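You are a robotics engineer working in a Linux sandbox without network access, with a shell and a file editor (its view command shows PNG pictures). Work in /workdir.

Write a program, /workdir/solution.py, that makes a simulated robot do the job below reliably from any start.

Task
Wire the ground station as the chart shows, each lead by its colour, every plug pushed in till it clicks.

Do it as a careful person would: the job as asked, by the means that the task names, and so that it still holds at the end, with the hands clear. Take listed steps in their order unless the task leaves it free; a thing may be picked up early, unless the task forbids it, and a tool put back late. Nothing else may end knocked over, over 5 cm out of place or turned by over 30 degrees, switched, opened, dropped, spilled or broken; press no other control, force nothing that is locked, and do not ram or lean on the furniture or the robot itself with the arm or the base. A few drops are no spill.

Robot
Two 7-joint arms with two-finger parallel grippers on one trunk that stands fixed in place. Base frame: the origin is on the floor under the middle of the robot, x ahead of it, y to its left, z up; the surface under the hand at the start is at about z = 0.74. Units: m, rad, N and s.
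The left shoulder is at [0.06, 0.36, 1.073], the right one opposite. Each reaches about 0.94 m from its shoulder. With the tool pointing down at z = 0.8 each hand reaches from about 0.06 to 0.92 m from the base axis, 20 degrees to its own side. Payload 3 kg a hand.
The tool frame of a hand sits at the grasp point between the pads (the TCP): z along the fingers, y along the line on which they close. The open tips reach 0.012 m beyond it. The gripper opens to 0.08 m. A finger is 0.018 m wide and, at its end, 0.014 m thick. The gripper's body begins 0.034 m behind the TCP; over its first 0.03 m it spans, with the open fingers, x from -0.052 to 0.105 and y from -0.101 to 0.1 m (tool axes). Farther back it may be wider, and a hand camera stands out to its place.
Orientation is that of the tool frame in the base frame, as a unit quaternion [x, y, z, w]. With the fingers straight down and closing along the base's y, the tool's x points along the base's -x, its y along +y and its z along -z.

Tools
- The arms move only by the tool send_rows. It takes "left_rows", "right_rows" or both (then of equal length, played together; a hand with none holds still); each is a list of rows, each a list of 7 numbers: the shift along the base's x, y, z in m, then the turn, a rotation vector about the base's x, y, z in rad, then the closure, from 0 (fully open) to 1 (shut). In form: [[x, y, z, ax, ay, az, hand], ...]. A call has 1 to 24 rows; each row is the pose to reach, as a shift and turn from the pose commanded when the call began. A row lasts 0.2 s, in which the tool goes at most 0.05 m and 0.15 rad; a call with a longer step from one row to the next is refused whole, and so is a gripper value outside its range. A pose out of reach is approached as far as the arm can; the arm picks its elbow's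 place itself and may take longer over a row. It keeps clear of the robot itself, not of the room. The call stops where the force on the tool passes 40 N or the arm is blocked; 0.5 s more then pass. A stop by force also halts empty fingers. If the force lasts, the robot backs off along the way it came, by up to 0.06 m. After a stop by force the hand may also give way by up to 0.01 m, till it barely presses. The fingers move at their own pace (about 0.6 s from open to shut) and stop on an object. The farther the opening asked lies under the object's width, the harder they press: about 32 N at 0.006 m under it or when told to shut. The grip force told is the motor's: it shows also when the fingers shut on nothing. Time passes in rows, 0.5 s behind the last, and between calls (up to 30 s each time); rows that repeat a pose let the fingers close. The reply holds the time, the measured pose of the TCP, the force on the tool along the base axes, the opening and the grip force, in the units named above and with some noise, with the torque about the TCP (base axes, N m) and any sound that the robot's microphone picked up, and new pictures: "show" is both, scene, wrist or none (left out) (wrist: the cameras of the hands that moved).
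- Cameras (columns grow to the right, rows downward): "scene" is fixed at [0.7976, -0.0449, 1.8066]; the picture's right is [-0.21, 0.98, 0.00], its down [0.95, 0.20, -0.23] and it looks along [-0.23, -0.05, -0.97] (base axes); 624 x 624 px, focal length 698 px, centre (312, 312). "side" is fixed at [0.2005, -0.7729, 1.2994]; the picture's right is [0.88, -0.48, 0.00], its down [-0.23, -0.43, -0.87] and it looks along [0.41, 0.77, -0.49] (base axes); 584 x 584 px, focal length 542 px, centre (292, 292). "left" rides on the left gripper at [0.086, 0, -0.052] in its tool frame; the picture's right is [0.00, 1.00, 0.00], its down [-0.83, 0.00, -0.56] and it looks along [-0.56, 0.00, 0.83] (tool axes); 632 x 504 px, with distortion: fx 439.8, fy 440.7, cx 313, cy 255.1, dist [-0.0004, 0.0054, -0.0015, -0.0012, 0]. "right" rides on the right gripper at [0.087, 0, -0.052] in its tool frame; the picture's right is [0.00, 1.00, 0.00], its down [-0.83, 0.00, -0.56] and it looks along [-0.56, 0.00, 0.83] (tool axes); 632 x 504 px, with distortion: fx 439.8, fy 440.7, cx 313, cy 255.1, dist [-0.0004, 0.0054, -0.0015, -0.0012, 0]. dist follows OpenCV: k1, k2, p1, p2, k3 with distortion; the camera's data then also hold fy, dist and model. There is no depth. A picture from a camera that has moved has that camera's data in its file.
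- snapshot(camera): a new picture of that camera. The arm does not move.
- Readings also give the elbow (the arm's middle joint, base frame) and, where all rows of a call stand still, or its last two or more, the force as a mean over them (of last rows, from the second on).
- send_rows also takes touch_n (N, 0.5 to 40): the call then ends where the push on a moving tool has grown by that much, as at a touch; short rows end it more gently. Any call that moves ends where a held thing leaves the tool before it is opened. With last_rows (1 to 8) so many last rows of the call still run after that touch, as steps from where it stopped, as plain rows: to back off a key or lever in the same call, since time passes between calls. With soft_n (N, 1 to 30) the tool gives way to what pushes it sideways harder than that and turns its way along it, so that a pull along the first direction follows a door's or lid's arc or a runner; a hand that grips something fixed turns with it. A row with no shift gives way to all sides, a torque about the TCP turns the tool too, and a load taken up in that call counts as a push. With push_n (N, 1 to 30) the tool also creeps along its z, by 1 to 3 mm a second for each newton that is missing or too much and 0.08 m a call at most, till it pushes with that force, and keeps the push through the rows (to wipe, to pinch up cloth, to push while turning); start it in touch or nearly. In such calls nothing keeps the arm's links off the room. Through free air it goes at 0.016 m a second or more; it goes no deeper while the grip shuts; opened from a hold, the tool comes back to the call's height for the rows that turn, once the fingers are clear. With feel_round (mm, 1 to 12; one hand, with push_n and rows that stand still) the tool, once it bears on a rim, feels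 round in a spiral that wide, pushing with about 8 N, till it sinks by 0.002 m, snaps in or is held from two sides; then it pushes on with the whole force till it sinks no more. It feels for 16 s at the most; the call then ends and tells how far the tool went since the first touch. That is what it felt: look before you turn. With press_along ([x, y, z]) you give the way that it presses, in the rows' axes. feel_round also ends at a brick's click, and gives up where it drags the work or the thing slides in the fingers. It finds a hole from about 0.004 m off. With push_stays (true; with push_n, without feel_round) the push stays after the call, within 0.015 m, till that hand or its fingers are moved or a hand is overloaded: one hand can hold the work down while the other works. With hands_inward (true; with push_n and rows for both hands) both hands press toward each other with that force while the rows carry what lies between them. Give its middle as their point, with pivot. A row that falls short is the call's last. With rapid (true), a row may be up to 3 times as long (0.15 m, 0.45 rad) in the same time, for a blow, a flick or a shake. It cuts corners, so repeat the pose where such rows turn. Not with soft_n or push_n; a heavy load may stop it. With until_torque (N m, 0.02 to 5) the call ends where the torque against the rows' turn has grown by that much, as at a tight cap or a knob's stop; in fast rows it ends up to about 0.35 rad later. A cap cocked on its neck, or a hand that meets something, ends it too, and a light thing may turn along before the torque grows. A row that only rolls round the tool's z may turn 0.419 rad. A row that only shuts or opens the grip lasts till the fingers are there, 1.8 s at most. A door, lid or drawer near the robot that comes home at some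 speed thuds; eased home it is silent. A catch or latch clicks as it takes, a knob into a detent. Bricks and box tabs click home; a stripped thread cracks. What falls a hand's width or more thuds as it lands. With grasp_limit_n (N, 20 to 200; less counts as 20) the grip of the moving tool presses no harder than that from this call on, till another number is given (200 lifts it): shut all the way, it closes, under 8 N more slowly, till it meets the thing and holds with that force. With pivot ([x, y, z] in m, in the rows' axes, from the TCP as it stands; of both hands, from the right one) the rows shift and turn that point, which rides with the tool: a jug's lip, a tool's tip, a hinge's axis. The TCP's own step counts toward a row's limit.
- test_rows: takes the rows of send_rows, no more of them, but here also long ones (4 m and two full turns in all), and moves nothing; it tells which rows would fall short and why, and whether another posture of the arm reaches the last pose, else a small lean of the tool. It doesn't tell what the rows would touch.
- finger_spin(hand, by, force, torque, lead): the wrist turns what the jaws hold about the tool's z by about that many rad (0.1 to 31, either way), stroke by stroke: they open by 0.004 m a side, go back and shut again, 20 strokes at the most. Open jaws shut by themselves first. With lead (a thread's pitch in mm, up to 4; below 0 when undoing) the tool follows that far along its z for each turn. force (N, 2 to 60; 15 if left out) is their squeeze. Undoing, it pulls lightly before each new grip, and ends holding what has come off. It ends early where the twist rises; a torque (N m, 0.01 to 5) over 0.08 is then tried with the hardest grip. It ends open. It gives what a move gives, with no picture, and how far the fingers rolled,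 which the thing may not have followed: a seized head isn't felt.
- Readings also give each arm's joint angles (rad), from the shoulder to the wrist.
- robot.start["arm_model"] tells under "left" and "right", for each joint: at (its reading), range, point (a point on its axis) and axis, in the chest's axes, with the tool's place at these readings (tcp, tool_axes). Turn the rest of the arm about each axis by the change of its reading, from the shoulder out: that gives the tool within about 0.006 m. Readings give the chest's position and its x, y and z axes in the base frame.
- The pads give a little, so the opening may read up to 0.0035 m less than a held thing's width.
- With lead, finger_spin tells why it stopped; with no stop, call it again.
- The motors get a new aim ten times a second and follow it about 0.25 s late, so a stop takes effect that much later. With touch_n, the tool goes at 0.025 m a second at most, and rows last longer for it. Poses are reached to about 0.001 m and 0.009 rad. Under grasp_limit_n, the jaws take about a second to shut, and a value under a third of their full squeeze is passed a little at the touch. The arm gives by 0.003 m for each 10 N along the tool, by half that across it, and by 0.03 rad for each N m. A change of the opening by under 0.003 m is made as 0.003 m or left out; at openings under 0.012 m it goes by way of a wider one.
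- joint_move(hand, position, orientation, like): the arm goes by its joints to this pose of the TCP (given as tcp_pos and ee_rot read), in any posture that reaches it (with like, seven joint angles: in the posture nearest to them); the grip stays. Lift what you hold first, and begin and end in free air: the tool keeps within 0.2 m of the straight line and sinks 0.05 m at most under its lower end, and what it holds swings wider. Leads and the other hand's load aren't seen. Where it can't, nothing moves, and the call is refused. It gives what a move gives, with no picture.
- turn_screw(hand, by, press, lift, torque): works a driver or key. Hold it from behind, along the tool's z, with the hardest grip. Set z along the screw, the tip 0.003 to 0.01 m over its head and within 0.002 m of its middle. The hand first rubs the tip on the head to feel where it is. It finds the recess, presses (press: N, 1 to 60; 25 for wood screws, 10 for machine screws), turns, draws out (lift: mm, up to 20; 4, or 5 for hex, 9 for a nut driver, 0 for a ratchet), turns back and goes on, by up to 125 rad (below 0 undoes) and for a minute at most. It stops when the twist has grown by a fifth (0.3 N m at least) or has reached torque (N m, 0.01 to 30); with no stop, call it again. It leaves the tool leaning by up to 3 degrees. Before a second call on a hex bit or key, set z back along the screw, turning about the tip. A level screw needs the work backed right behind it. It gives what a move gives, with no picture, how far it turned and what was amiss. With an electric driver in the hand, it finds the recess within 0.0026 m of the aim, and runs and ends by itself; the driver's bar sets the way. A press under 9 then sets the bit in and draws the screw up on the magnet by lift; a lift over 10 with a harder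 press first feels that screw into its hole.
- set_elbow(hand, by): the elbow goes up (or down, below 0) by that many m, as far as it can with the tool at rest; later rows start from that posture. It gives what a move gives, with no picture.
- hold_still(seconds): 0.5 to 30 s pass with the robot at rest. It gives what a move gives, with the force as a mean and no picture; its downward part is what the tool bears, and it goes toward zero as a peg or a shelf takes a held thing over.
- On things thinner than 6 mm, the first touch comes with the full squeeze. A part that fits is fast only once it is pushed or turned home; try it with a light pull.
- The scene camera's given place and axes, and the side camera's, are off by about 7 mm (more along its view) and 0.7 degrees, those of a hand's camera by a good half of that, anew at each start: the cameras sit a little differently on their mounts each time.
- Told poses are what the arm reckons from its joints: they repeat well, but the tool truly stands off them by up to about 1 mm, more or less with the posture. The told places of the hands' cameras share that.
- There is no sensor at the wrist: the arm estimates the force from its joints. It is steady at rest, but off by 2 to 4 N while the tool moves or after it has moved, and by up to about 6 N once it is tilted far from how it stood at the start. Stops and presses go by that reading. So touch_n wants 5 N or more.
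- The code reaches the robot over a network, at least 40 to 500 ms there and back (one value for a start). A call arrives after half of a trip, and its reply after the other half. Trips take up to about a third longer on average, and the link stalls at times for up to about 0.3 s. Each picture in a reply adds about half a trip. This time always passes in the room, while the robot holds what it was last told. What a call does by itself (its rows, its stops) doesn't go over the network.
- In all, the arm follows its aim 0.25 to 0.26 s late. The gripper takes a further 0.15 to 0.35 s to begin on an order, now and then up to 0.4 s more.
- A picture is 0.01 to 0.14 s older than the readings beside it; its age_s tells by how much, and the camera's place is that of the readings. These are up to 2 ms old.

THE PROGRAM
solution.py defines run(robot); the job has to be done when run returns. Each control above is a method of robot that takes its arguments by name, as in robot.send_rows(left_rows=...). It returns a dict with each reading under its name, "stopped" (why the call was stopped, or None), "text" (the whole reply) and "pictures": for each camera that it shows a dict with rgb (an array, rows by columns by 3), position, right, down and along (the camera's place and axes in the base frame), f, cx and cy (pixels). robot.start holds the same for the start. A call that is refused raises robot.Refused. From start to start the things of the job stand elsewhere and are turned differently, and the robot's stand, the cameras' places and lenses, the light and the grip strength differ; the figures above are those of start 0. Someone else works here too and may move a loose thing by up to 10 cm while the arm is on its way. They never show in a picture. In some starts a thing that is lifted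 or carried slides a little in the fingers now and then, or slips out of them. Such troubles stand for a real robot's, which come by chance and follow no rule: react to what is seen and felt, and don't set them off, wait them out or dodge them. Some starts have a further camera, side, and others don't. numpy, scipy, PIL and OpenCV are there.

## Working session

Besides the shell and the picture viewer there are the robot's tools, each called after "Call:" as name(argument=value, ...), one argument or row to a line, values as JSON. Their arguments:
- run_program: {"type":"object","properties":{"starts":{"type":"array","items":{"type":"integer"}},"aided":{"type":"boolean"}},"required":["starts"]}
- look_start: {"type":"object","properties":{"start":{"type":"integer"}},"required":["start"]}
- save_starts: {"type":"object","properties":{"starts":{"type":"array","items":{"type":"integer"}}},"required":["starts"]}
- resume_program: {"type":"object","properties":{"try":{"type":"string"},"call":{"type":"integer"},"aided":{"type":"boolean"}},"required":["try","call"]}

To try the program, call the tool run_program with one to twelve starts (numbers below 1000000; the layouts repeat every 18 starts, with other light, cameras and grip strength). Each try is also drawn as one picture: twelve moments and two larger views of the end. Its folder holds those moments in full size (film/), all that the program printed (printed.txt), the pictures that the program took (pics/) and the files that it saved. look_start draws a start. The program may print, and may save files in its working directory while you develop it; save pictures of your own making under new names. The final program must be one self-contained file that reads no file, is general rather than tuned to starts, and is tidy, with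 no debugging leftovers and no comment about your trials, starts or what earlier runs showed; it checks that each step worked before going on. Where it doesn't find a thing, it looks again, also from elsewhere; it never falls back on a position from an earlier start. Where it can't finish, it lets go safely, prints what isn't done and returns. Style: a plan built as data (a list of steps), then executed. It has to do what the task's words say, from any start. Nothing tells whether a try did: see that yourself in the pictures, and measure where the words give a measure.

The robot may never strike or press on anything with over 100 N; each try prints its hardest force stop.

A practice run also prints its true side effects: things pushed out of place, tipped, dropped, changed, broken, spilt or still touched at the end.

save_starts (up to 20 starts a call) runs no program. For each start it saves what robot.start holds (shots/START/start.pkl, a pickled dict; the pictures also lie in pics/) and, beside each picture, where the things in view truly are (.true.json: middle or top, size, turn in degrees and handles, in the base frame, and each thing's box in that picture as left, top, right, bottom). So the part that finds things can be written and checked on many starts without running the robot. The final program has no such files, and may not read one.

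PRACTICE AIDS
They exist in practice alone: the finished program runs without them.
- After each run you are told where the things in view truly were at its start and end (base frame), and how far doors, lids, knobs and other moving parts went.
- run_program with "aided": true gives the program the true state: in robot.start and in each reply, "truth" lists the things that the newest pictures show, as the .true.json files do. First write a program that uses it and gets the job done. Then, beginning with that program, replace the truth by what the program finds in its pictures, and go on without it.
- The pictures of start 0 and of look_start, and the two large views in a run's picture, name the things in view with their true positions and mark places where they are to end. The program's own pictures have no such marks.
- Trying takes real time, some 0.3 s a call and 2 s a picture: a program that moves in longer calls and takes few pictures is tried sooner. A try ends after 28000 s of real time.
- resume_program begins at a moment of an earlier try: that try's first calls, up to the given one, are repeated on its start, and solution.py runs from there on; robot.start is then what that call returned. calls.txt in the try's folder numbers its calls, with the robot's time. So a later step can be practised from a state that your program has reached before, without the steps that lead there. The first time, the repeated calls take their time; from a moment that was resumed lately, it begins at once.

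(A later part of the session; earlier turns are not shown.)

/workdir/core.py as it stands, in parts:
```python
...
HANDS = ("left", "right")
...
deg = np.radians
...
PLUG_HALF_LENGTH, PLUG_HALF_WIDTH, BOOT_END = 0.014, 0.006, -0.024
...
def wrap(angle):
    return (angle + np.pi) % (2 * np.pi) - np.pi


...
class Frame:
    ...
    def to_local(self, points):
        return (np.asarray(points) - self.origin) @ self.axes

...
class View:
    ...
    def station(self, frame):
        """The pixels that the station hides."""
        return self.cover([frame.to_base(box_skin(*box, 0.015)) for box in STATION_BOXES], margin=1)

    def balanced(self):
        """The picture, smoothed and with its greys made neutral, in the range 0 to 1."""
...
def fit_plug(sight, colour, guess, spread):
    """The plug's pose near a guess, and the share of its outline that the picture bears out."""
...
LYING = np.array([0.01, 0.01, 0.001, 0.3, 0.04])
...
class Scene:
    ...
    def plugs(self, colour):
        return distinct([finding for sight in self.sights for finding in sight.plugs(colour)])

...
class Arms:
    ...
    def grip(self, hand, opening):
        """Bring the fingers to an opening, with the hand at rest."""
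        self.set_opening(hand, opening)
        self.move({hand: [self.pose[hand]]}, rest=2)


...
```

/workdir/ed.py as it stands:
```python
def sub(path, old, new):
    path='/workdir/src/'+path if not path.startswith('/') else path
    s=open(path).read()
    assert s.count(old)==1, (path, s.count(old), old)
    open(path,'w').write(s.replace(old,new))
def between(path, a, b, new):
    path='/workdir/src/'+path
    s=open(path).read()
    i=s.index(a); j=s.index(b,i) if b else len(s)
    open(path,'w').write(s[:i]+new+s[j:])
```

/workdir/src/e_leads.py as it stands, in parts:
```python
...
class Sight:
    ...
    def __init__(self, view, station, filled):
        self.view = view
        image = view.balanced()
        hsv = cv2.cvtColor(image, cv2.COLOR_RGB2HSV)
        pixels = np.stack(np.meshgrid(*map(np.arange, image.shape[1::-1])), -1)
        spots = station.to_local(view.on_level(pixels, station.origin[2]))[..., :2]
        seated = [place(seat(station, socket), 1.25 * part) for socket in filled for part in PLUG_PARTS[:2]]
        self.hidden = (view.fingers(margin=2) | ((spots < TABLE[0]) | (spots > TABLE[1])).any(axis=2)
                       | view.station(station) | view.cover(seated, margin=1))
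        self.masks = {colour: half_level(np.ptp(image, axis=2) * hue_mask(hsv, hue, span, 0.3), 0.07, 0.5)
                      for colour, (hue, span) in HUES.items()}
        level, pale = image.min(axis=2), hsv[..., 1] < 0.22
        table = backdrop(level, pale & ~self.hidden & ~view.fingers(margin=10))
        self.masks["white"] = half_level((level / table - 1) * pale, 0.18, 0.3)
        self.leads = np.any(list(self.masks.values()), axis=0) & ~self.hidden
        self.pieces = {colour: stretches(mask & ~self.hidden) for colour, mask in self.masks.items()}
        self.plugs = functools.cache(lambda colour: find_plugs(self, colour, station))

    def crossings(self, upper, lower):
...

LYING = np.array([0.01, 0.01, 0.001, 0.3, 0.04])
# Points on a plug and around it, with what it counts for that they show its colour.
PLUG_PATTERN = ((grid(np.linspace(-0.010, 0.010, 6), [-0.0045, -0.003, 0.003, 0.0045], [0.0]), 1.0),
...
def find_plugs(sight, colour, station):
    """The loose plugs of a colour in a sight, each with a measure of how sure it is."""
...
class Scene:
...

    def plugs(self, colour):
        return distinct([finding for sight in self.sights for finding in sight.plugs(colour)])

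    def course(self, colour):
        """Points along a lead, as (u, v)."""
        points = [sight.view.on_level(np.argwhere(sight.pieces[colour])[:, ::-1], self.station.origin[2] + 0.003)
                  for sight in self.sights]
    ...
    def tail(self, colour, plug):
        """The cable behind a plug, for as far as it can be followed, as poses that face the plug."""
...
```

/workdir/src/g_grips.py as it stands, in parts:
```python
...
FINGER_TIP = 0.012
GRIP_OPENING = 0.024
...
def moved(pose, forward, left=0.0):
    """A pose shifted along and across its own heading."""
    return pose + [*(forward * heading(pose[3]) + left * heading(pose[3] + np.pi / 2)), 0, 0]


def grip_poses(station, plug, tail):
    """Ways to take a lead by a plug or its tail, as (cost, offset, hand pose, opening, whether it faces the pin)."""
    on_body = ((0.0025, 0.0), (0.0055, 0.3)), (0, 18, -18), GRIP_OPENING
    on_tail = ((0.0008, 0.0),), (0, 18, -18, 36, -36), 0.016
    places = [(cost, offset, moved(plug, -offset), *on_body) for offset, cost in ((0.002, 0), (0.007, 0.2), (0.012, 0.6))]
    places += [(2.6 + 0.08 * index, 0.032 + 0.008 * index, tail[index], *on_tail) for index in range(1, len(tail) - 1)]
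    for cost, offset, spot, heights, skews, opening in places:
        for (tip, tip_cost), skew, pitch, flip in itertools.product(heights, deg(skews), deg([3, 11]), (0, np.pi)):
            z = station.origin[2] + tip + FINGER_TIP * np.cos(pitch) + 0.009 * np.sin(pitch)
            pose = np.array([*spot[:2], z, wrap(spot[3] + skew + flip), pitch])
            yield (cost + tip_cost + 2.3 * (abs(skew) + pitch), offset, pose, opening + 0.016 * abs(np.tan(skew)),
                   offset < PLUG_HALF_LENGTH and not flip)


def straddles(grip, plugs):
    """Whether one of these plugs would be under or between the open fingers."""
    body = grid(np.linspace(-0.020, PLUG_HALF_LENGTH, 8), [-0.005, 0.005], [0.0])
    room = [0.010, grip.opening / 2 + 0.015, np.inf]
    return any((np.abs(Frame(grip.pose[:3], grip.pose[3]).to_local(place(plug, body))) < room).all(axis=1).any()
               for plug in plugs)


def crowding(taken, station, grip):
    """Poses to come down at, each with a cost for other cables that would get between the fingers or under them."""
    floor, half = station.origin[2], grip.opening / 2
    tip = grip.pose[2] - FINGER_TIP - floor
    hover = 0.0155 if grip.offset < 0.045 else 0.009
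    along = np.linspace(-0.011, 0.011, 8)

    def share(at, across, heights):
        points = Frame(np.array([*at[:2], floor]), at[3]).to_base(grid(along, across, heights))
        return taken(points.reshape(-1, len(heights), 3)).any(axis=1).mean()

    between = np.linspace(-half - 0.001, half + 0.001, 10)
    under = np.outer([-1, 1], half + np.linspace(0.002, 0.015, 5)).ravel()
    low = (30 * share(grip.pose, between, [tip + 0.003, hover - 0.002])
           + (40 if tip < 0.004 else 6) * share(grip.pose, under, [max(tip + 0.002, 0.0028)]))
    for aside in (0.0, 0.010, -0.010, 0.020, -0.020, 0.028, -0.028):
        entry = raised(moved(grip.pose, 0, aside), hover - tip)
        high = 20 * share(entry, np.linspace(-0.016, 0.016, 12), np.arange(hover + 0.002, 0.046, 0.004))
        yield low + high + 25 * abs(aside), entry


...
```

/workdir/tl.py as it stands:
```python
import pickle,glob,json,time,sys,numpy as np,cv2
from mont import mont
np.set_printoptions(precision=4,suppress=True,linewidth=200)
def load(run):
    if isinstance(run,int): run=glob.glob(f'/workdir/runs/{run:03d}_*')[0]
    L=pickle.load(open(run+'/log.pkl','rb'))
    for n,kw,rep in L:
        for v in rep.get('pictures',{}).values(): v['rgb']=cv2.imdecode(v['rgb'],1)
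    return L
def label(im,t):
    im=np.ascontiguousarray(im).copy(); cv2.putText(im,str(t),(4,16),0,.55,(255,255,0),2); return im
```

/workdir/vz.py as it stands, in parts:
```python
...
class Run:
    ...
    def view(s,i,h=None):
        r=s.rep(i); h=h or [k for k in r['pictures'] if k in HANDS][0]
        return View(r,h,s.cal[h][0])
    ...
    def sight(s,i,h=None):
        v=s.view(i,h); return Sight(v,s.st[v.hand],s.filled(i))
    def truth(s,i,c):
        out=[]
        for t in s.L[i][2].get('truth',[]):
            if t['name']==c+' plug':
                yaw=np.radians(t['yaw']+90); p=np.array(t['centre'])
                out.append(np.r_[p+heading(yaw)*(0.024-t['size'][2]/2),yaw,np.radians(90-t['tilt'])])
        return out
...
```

View /workdir/v/w.png

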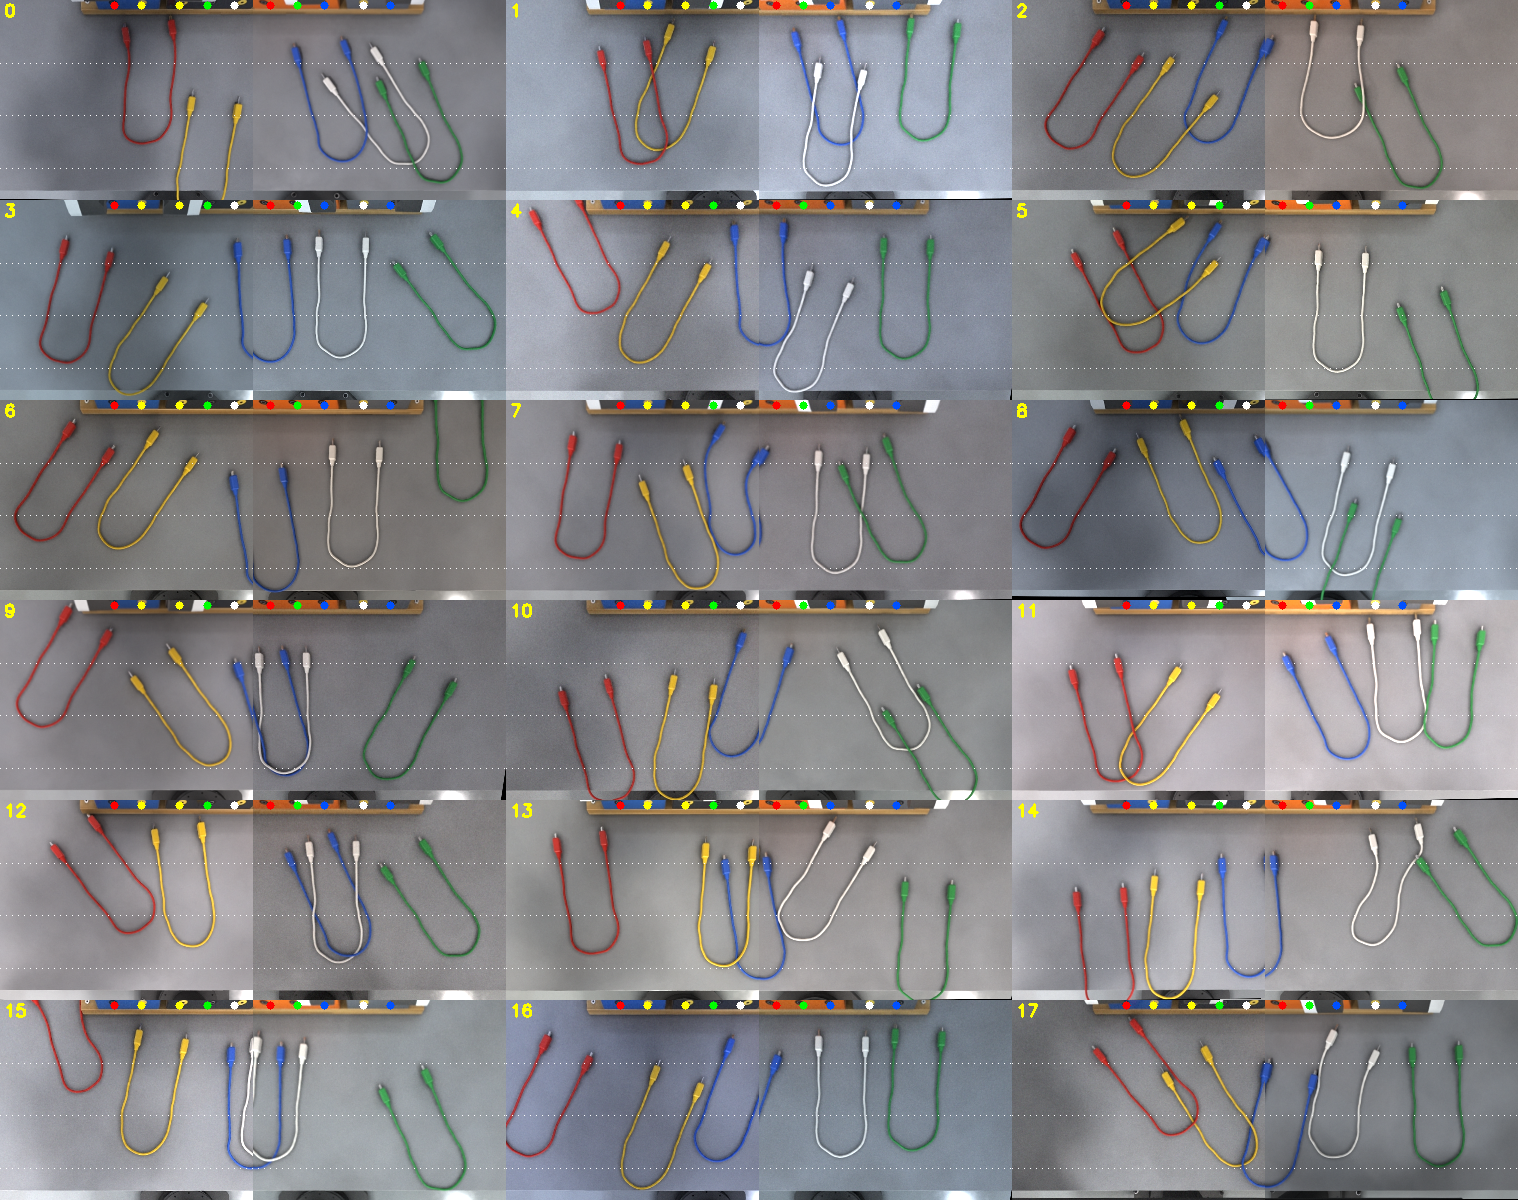

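```bash
cd /workdir && python3 - <<'E'
from vz import *
for n in ('012_start57','012_start61'):
    R=Run(n)
    for i,(name,kw,r) in enumerate(R.L):
        if kw.get('push_n')==18:
            h=[h for h in HANDS if h+'_rows' in kw][0]
            u=[R.st[h].to_local(R.L[j][2][h+'_tcp_pos'])[0]*1000 for j in (i-1,i,i+1)]
            print(n,i,np.round(u,1),[round(R.L[j][2][h+'_force'][0],1) for j in (i-1,i,i+1)],(R.L[i+2][2]['stopped'] or '')[:30])
E
```

```text
012_start57 18 [-15.7 -15.6 -15.7] [-1.8, -15.5, -0.1] 
012_start57 32 [-15.5 -15.4 -15.5] [-3.6, -17.9, -2.3] 
012_start57 82 [-16.  -15.9 -15.9] [-3.0, -17.4, -0.9] 
012_start57 96 [-21.  -20.9 -21. ] [-2.4, -17.0, -1.2] 
012_start57 112 [-14.8 -14.8 -14.8] [-2.4, -20.0, -0.8] 
012_start57 127 [-15.5 -15.5 -15.6] [-1.8, -16.8, -0.4] 
012_start57 144 [-14.7 -14.6 -14.6] [-0.5, -17.2, 0.9] stopped in row 4 (right hand):
012_start57 161 [-14.9 -14.8 -14.9] [-2.8, -21.3, -0.4] 
012_start57 189 [-16.  -15.9 -16. ] [-2.3, -20.2, -0.5] 
012_start57 203 [-14.9 -14.9 -15. ] [-3.8, -17.8, -2.3] 
012_start61 70 [-15.5 -15.5 -15.5] [-0.9, -15.9, 0.5] 
012_start61 85 [-15.7 -15.6 -15.7] [-1.6, -19.4, -0.5] 
012_start61 125 [-15.3 -15.3 -15.3] [-3.1, -17.9, -1.4] 
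012_start61 139 [-15.7 -15.7 -15.8] [-2.0, -20.4, -1.1] 
012_start61 154 [-15.3 -15.2 -15.3] [-2.1, -16.7, -0.9] 
012_start61 168 [-15.6 -15.5 -15.6] [-3.0, -17.3, -1.5] 
012_start61 184 [-16.1 -16.1 -16.1] [-1.7, -19.4, 0.1] 
012_start61 198 [-16.3 -16.2 -16.3] [-2.9, -17.8, -0.8] 
012_start61 214 [-15.1 -15.  -15. ] [-2.7, -18.5, -0.7] 
012_start61 230 [-14.8 -14.7 -14.7] [-1.8, -17.6, 0.9] stopped in row 2 (right hand):
```

```bash
cd /workdir && cp -r src src_v5 && cat > t11.py <<'E'
from vz import *
import time
PROPPED=np.array([0.015,0.015,0.015,0.3,0.3])
def refit(S,c,p):
    best=[]
    for dz in (0.0,0.012):
        g=p.copy(); g[:3]+=(S.view.position-p[:3])*dz/(S.view.position[2]-p[2])
        best.append(fit_plug(S,c,g,PROPPED))
    return max(best,key=lambda b:b[1])
for n in sys.argv[1:]:
    R=Run(n); seen=set()
    for e in R.E:
        if e[0]!='look_closely': continue
        c,p,h=e[3]; i=e[2]-1
        if h not in R.L[i][2].get('pictures',{}): continue
        key=tuple(np.round(p[:2],2))
        if key in seen: continue
        seen.add(key)
        S=R.sight(i,h); F=[(q,s) for q,s in S.plugs(c) if np.linalg.norm(q[:2]-p[:2])<0.04]
        T=sorted(R.truth(i,c),key=lambda t:np.linalg.norm(t[:2]-p[:2]))
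        if not F: print(n,i,c,'none'); continue
        q,s=F[0]; r,s2=refit(S,c,q); ref=T[0] if T else p
        f=lambda a:f'[{(a[0]-ref[0])*1e3:.1f} {(a[1]-ref[1])*1e3:.1f} z{(a[2]-0.74)*1e3:.1f} p{np.degrees(a[4]):.0f}]'
        s1=fit_plug(S,c,q,LYING)[1]
        if abs(r[2]-0.746)>0.003 or (T and abs(T[0][2]-0.746)>0.0015): print(n,i,c,'flat',f(q),round(s1,2),'free',f(r),round(s2,2),'truth',f(ref) if T else '')
    print(n,len(seen))
E
python3 t11.py 012_start56 012_start59 011_start38 011_start41 011_start53 011_start50 011_start45
```

```text
012_start56 9 blue flat [1.9 -1.9 z6.2 p-2] 1.0 free [-0.8 -0.8 z9.4 p-5] 1.0 truth 
012_start56 33 red flat [1.7 -0.9 z6.5 p-2] 1.0 free [-0.4 0.4 z9.1 p-4] 1.0 truth 
012_start56 46 yellow flat [1.3 -1.1 z6.5 p-2] 1.0 free [-1.9 1.0 z10.6 p-6] 1.0 truth 
012_start56 60 yellow flat [1.9 -0.5 z6.5 p-3] 1.0 free [-0.6 1.7 z10.1 p-6] 1.0 truth 
012_start56 78 white flat [1.8 -0.7 z6.9 p-3] 1.0 free [-1.8 -0.4 z11.1 p-7] 1.0 truth 
012_start56 89 white flat [1.4 1.5 z6.6 p-3] 1.0 free [-1.2 1.7 z9.6 p-6] 1.0 truth 
012_start56 182 white flat [1.6 -0.6 z6.8 p-3] 0.91 free [-2.0 -0.3 z10.8 p-6] 0.91 truth 
012_start56 196 green flat [10.9 -7.6 z9.0 p2] 0.91 free [-4.4 -0.8 z25.4 p-7] 0.9 truth 
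012_start56 212 green flat [9.4 -15.8 z8.5 p3] 0.95 free [-5.0 -7.6 z24.3 p-6] 0.92 truth 
012_start56 351 red flat [1.4 -0.9 z6.2 p-2] 0.98 free [-2.5 -0.0 z10.5 p-6] 0.98 truth 
012_start56 369 red flat [0.6 0.1 z6.4 p-3] 0.96 free [-0.3 -2.7 z9.7 p-5] 0.97 truth 
012_start56 19
012_start59 9 yellow flat [0.3 0.5 z5.8 p-2] 0.99 free [-1.2 2.3 z10.3 p-9] 0.98 truth 
012_start59 106 yellow flat [1.6 -1.2 z6.3 p-2] 1.0 free [-0.7 -0.3 z9.1 p-5] 1.0 truth 
012_start59 173 blue flat [-0.2 1.5 z6.1 p2] 0.87 free [-0.9 3.7 z9.4 p8] 0.88 truth 
012_start59 230 white flat [0.9 -0.4 z5.1 p-2] 1.0 free [-2.6 -0.1 z9.0 p-6] 1.0 truth 
012_start59 245 red flat [-1.5 -2.9 z7.5 p-4] 0.95 free [-1.9 1.7 z14.2 p-10] 0.93 truth 
012_start59 256 red flat [0.3 5.0 z5.7 p-11] 1.0 free [-0.9 -0.4 z11.9 p-17] 1.0 truth 
012_start59 270 red flat [1.1 3.2 z6.0 p-9] 0.97 free [-1.7 -1.9 z12.4 p-15] 0.97 truth 
012_start59 285 red flat [0.2 1.2 z6.3 p-3] 0.97 free [-0.9 -2.2 z10.2 p-6] 0.98 truth 
012_start59 23
011_start38 33 white flat [-0.8 0.3 z6.2 p-3] 1.0 free [-4.0 0.5 z9.8 p-6] 1.0 truth [0.0 0.0 z6.0 p0]
011_start38 137 yellow flat [-0.4 0.4 z6.0 p-4] 0.96 free [-3.6 -1.5 z10.1 p-8] 0.96 truth [0.0 0.0 z7.0 p3]
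011_start38 148 yellow flat [-1.1 -0.2 z6.2 p-2] 0.98 free [-2.4 3.2 z10.2 p-5] 0.98 truth [0.0 0.0 z6.0 p0]
011_start38 176 white flat [-0.7 -0.1 z6.4 p-3] 1.0 free [-5.1 0.8 z11.4 p-8] 1.0 truth [0.0 0.0 z6.0 p0]
011_start38 234 red flat [-0.6 -0.7 z6.1 p-2] 1.0 free [-2.9 0.6 z9.1 p-5] 1.0 truth [0.0 0.0 z6.0 p0]
011_start38 19
011_start41 55 red flat [0.0 -0.3 z6.2 p-2] 0.97 free [-2.8 -1.7 z9.7 p-6] 0.97 truth [0.0 0.0 z6.0 p0]
011_start41 67 red flat [0.4 0.4 z6.0 p-2] 0.96 free [-2.2 -0.9 z9.2 p-5] 0.97 truth [0.0 0.0 z6.0 p0]
011_start41 109 red flat [0.4 -0.2 z6.0 p-3] 0.96 free [-1.7 -2.1 z9.1 p-5] 0.97 truth [0.0 0.0 z6.0 p0]
011_start41 123 red flat [-0.6 -0.5 z6.1 p-3] 0.96 free [-2.1 -3.4 z9.8 p-7] 0.97 truth [0.0 0.0 z6.0 p0]
011_start41 137 yellow flat [-0.7 -0.4 z6.0 p-2] 0.97 free [-1.8 -4.4 z10.6 p-6] 0.97 truth [0.0 0.0 z6.0 p0]
011_start41 151 yellow flat [1.7 -1.9 z6.7 p-1] 0.63 free [-3.4 8.4 z20.6 p-19] 0.89 truth [0.0 0.0 z10.0 p10]
011_start41 159 yellow flat [1.2 -1.1 z6.1 p-5] 0.99 free [-0.6 3.1 z11.3 p-9] 1.0 truth [0.0 0.0 z7.0 p6]
011_start41 173 white flat [0.4 0.8 z6.3 p-2] 1.0 free [-1.9 0.6 z9.0 p-5] 1.0 truth [0.0 0.0 z6.0 p0]
011_start41 16
011_start53 9 white flat [-0.5 0.3 z6.2 p-4] 1.0 free [-3.6 1.7 z10.4 p-8] 1.0 truth [0.0 0.0 z6.0 p0]
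011_start53 21 red flat [0.7 1.0 z6.5 p-3] 1.0 free [-1.7 -0.9 z10.1 p-6] 1.0 truth [0.0 0.0 z6.0 p0]
011_start53 79 white flat [-0.1 0.4 z6.1 p-2] 1.0 free [-3.8 0.5 z10.6 p-7] 1.0 truth [0.0 0.0 z6.0 p0]
011_start53 94 white flat [-0.5 0.0 z6.0 p-4] 0.98 free [-3.3 1.8 z10.0 p-8] 0.98 truth [0.0 0.0 z6.0 p0]
011_start53 136 red flat [2.0 1.3 z6.2 p-4] 0.98 free [-0.4 -0.6 z9.8 p-8] 0.98 truth [0.0 0.0 z7.0 p3]
011_start53 147 yellow flat [0.7 -0.1 z6.5 p3] 0.97 free [0.8 2.2 z10.2 p7] 0.97 truth [0.0 0.0 z6.0 p0]
011_start53 161 yellow flat [0.4 0.8 z6.5 p3] 0.97 free [1.3 2.7 z9.8 p5] 0.97 truth [0.0 0.0 z6.0 p0]
011_start53 175 yellow flat [0.8 0.4 z6.0 p-3] 1.0 free [0.8 -2.2 z9.2 p-6] 1.0 truth [0.0 0.0 z6.0 p1]
011_start53 184 yellow flat [0.8 0.3 z6.1 p-3] 1.0 free [0.3 -2.9 z10.0 p-7] 1.0 truth [0.0 0.0 z6.0 p0]
011_start53 209 red flat [0.7 0.8 z6.3 p-2] 0.97 free [-1.0 -1.7 z9.7 p-5] 0.97 truth [0.0 0.0 z6.0 p0]
011_start53 223 yellow flat [1.0 0.5 z6.6 p-3] 0.98 free [-1.2 -1.7 z10.2 p-6] 0.98 truth [0.0 0.0 z6.0 p0]
011_start53 236 yellow none
011_start53 20
011_start50 21 white flat [-0.5 -0.1 z5.4 p-3] 1.0 free [-4.7 -1.0 z10.3 p-8] 1.0 truth [0.0 0.0 z6.0 p0]
011_start50 75 yellow flat [0.1 -0.5 z5.7 p-2] 0.98 free [-3.1 -0.2 z9.4 p-5] 0.99 truth [0.0 0.0 z6.0 p0]
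011_start50 88 yellow flat [0.4 -0.0 z5.8 p-2] 1.0 free [-2.3 0.3 z9.0 p-5] 1.0 truth [0.0 0.0 z6.0 p0]
011_start50 115 white flat [-0.5 -0.1 z5.6 p-2] 1.0 free [-4.9 0.8 z10.7 p-7] 1.0 truth [0.0 0.0 z6.0 p0]
011_start50 174 red flat [0.1 -0.0 z5.9 p-3] 0.97 free [-1.3 -3.2 z10.1 p-7] 0.97 truth [0.0 0.0 z6.0 p0]
011_start50 13
011_start45 10 blue flat [-0.3 0.0 z6.3 p-3] 1.0 free [-2.7 -0.8 z9.3 p-6] 1.0 truth [0.0 0.0 z6.0 p0]
011_start45 22 yellow flat [0.3 0.5 z6.4 p-3] 0.98 free [-3.1 -2.1 z11.4 p-7] 0.98 truth [0.0 0.0 z6.0 p0]
011_start45 34 red flat [-0.1 0.4 z6.2 p-3] 1.0 free [-3.4 2.2 z10.7 p-7] 1.0 truth [0.0 0.0 z6.0 p0]
011_start45 46 red flat [0.5 -0.0 z6.3 p-2] 0.98 free [-2.3 1.5 z10.1 p-6] 0.98 truth [0.0 0.0 z6.0 p0]
011_start45 73 blue flat [0.2 0.6 z6.2 p-3] 0.97 free [-1.2 -1.3 z9.0 p-5] 0.97 truth [0.0 0.0 z6.0 p0]
011_start45 88 yellow flat [-0.5 -0.0 z6.4 p-2] 0.98 free [-3.5 -1.9 z10.6 p-6] 0.98 truth [0.0 0.0 z6.0 p0]
011_start45 101 yellow flat [0.1 0.1 z6.3 p-2] 0.97 free [-2.2 -1.4 z9.5 p-5] 0.98 truth [0.0 0.0 z6.0 p0]
011_start45 115 white flat [0.2 -0.9 z6.4 p-3] 1.0 free [-2.6 -0.8 z9.6 p-6] 1.0 truth [0.0 0.0 z6.0 p0]
011_start45 128 white flat [0.5 -0.0 z6.4 p-3] 1.0 free [-3.6 -0.8 z11.2 p-6] 1.0 truth [0.0 0.0 z6.0 p0]
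011_start45 156 green flat [-0.9 -0.5 z6.5 p1] 0.95 free [-0.8 -2.3 z9.2 p4] 0.95 truth [0.0 0.0 z6.0 p1]
011_start45 172 red flat [-0.3 -0.7 z6.3 p-2] 1.0 free [-3.2 0.9 z10.4 p-6] 1.0 truth [0.0 0.0 z6.0 p0]
011_start45 186 red flat [-0.4 0.2 z6.3 p-2] 0.97 free [-1.1 -2.7 z9.8 p-6] 0.97 truth [0.0 0.0 z6.0 p0]
011_start45 14
```

```bash
cd /workdir && cat ed.py && python3 - <<'E'
from ed import *
# --- leads: no reference cycle, propped plugs
sub('src/e_leads.py','''        self.view = view
        image = view.balanced()
        hsv''','''        self.view, self.station, self.found = view, station, {}
        image = view.balanced()
        hsv''')
sub('src/e_leads.py','''        self.plugs = functools.cache(lambda colour: find_plugs(self, colour, station))
''','''
    def plugs(self, colour):
        if colour not in self.found:
            self.found[colour] = find_plugs(self, colour, self.station)
        return self.found[colour]
''')
sub('src/e_leads.py','''LYING = np.array([0.01, 0.01, 0.001, 0.3, 0.04])
''','''# How far a plug is likely to be from a first guess: flat on the table, and propped up by a cable.
LYING = np.array([0.01, 0.01, 0.001, 0.3, 0.04])
PROPPED = np.array([0.015, 0.015, 0.015, 0.3, 0.3])
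''')
# --- grips
between('src/g_grips.py','def grip_poses(','def straddles(','''def grip_poses(station, plug, tail):
    """Ways to take a lead by a plug or its tail, as (cost, offset, hand pose, opening, whether it faces the pin)."""
    floor = station.origin[2]
    on_body = max(floor, plug[2] - PLUG_HALF_WIDTH - 0.004), ((0.0025, 0.0), (0.0055, 0.3)), (0, 18, -18), GRIP_OPENING
    on_tail = floor, ((0.0008, 0.0),), (0, 18, -18, 36, -36), 0.016
    places = [(cost, offset, moved(plug, -offset), *on_body)
              for offset, cost in ((0.002, 0), (0.007, 0.2), (0.012, 0.6))]
    places += [(2.6 + 0.08 * index, 0.032 + 0.008 * index, tail[index], *on_tail) for index in range(1, len(tail) - 1)]
    for cost, offset, spot, level, heights, skews, opening in places:
        for (tip, tip_cost), skew, pitch, flip in itertools.product(heights, deg(skews), deg([3, 11]), (0, np.pi)):
            z = level + tip + FINGER_TIP * np.cos(pitch) + 0.009 * np.sin(pitch)
            pose = np.array([*spot[:2], z, wrap(spot[3] + skew + flip), pitch])
            yield (cost + tip_cost + 2.3 * (abs(skew) + pitch), offset, pose, opening + 0.016 * abs(np.tan(skew)),
                   offset < PLUG_HALF_LENGTH and not flip)


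''')
sub('src/g_grips.py','''    hover = 0.0155 if grip.offset < 0.045 else 0.009
''','''    hover = grip.plug[2] - floor + 0.0095 if grip.offset < 0.045 else 0.009
''')
E
sed -n '/def grip_poses/,/def straddles/p' src/g_grips.py | tail -8
```

```text
def sub(path, old, new):
    path='/workdir/src/'+path if not path.startswith('/') else path
    s=open(path).read()
    assert s.count(old)==1, (path, s.count(old), old)
    open(path,'w').write(s.replace(old,new))
def between(path, a, b, new):
    path='/workdir/src/'+path
    s=open(path).read()
    i=s.index(a); j=s.index(b,i) if b else len(s)
    open(path,'w').write(s[:i]+new+s[j:])
        for (tip, tip_cost), skew, pitch, flip in itertools.product(heights, deg(skews), deg([3, 11]), (0, np.pi)):
            z = station.origin[2] + tip + FINGER_TIP * np.cos(pitch) + 0.009 * np.sin(pitch)
            pose = np.array([*spot[:2], z, wrap(spot[3] + skew + flip), pitch])
            yield (cost + tip_cost + 2.3 * (abs(skew) + pitch), offset, pose, opening + 0.016 * abs(np.tan(skew)),
                   offset < PLUG_HALF_LENGTH and not flip)


def straddles(grip, plugs):Traceback (most recent call last):
  File "<stdin>", line 3, in <module>
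  File "/workdir/ed.py", line 3, in sub
    s=open(path).read()
      ~~~~^^^^^^
FileNotFoundError: [Errno 2] No such file or directory: '/workdir/src/src/e_leads.py'
```

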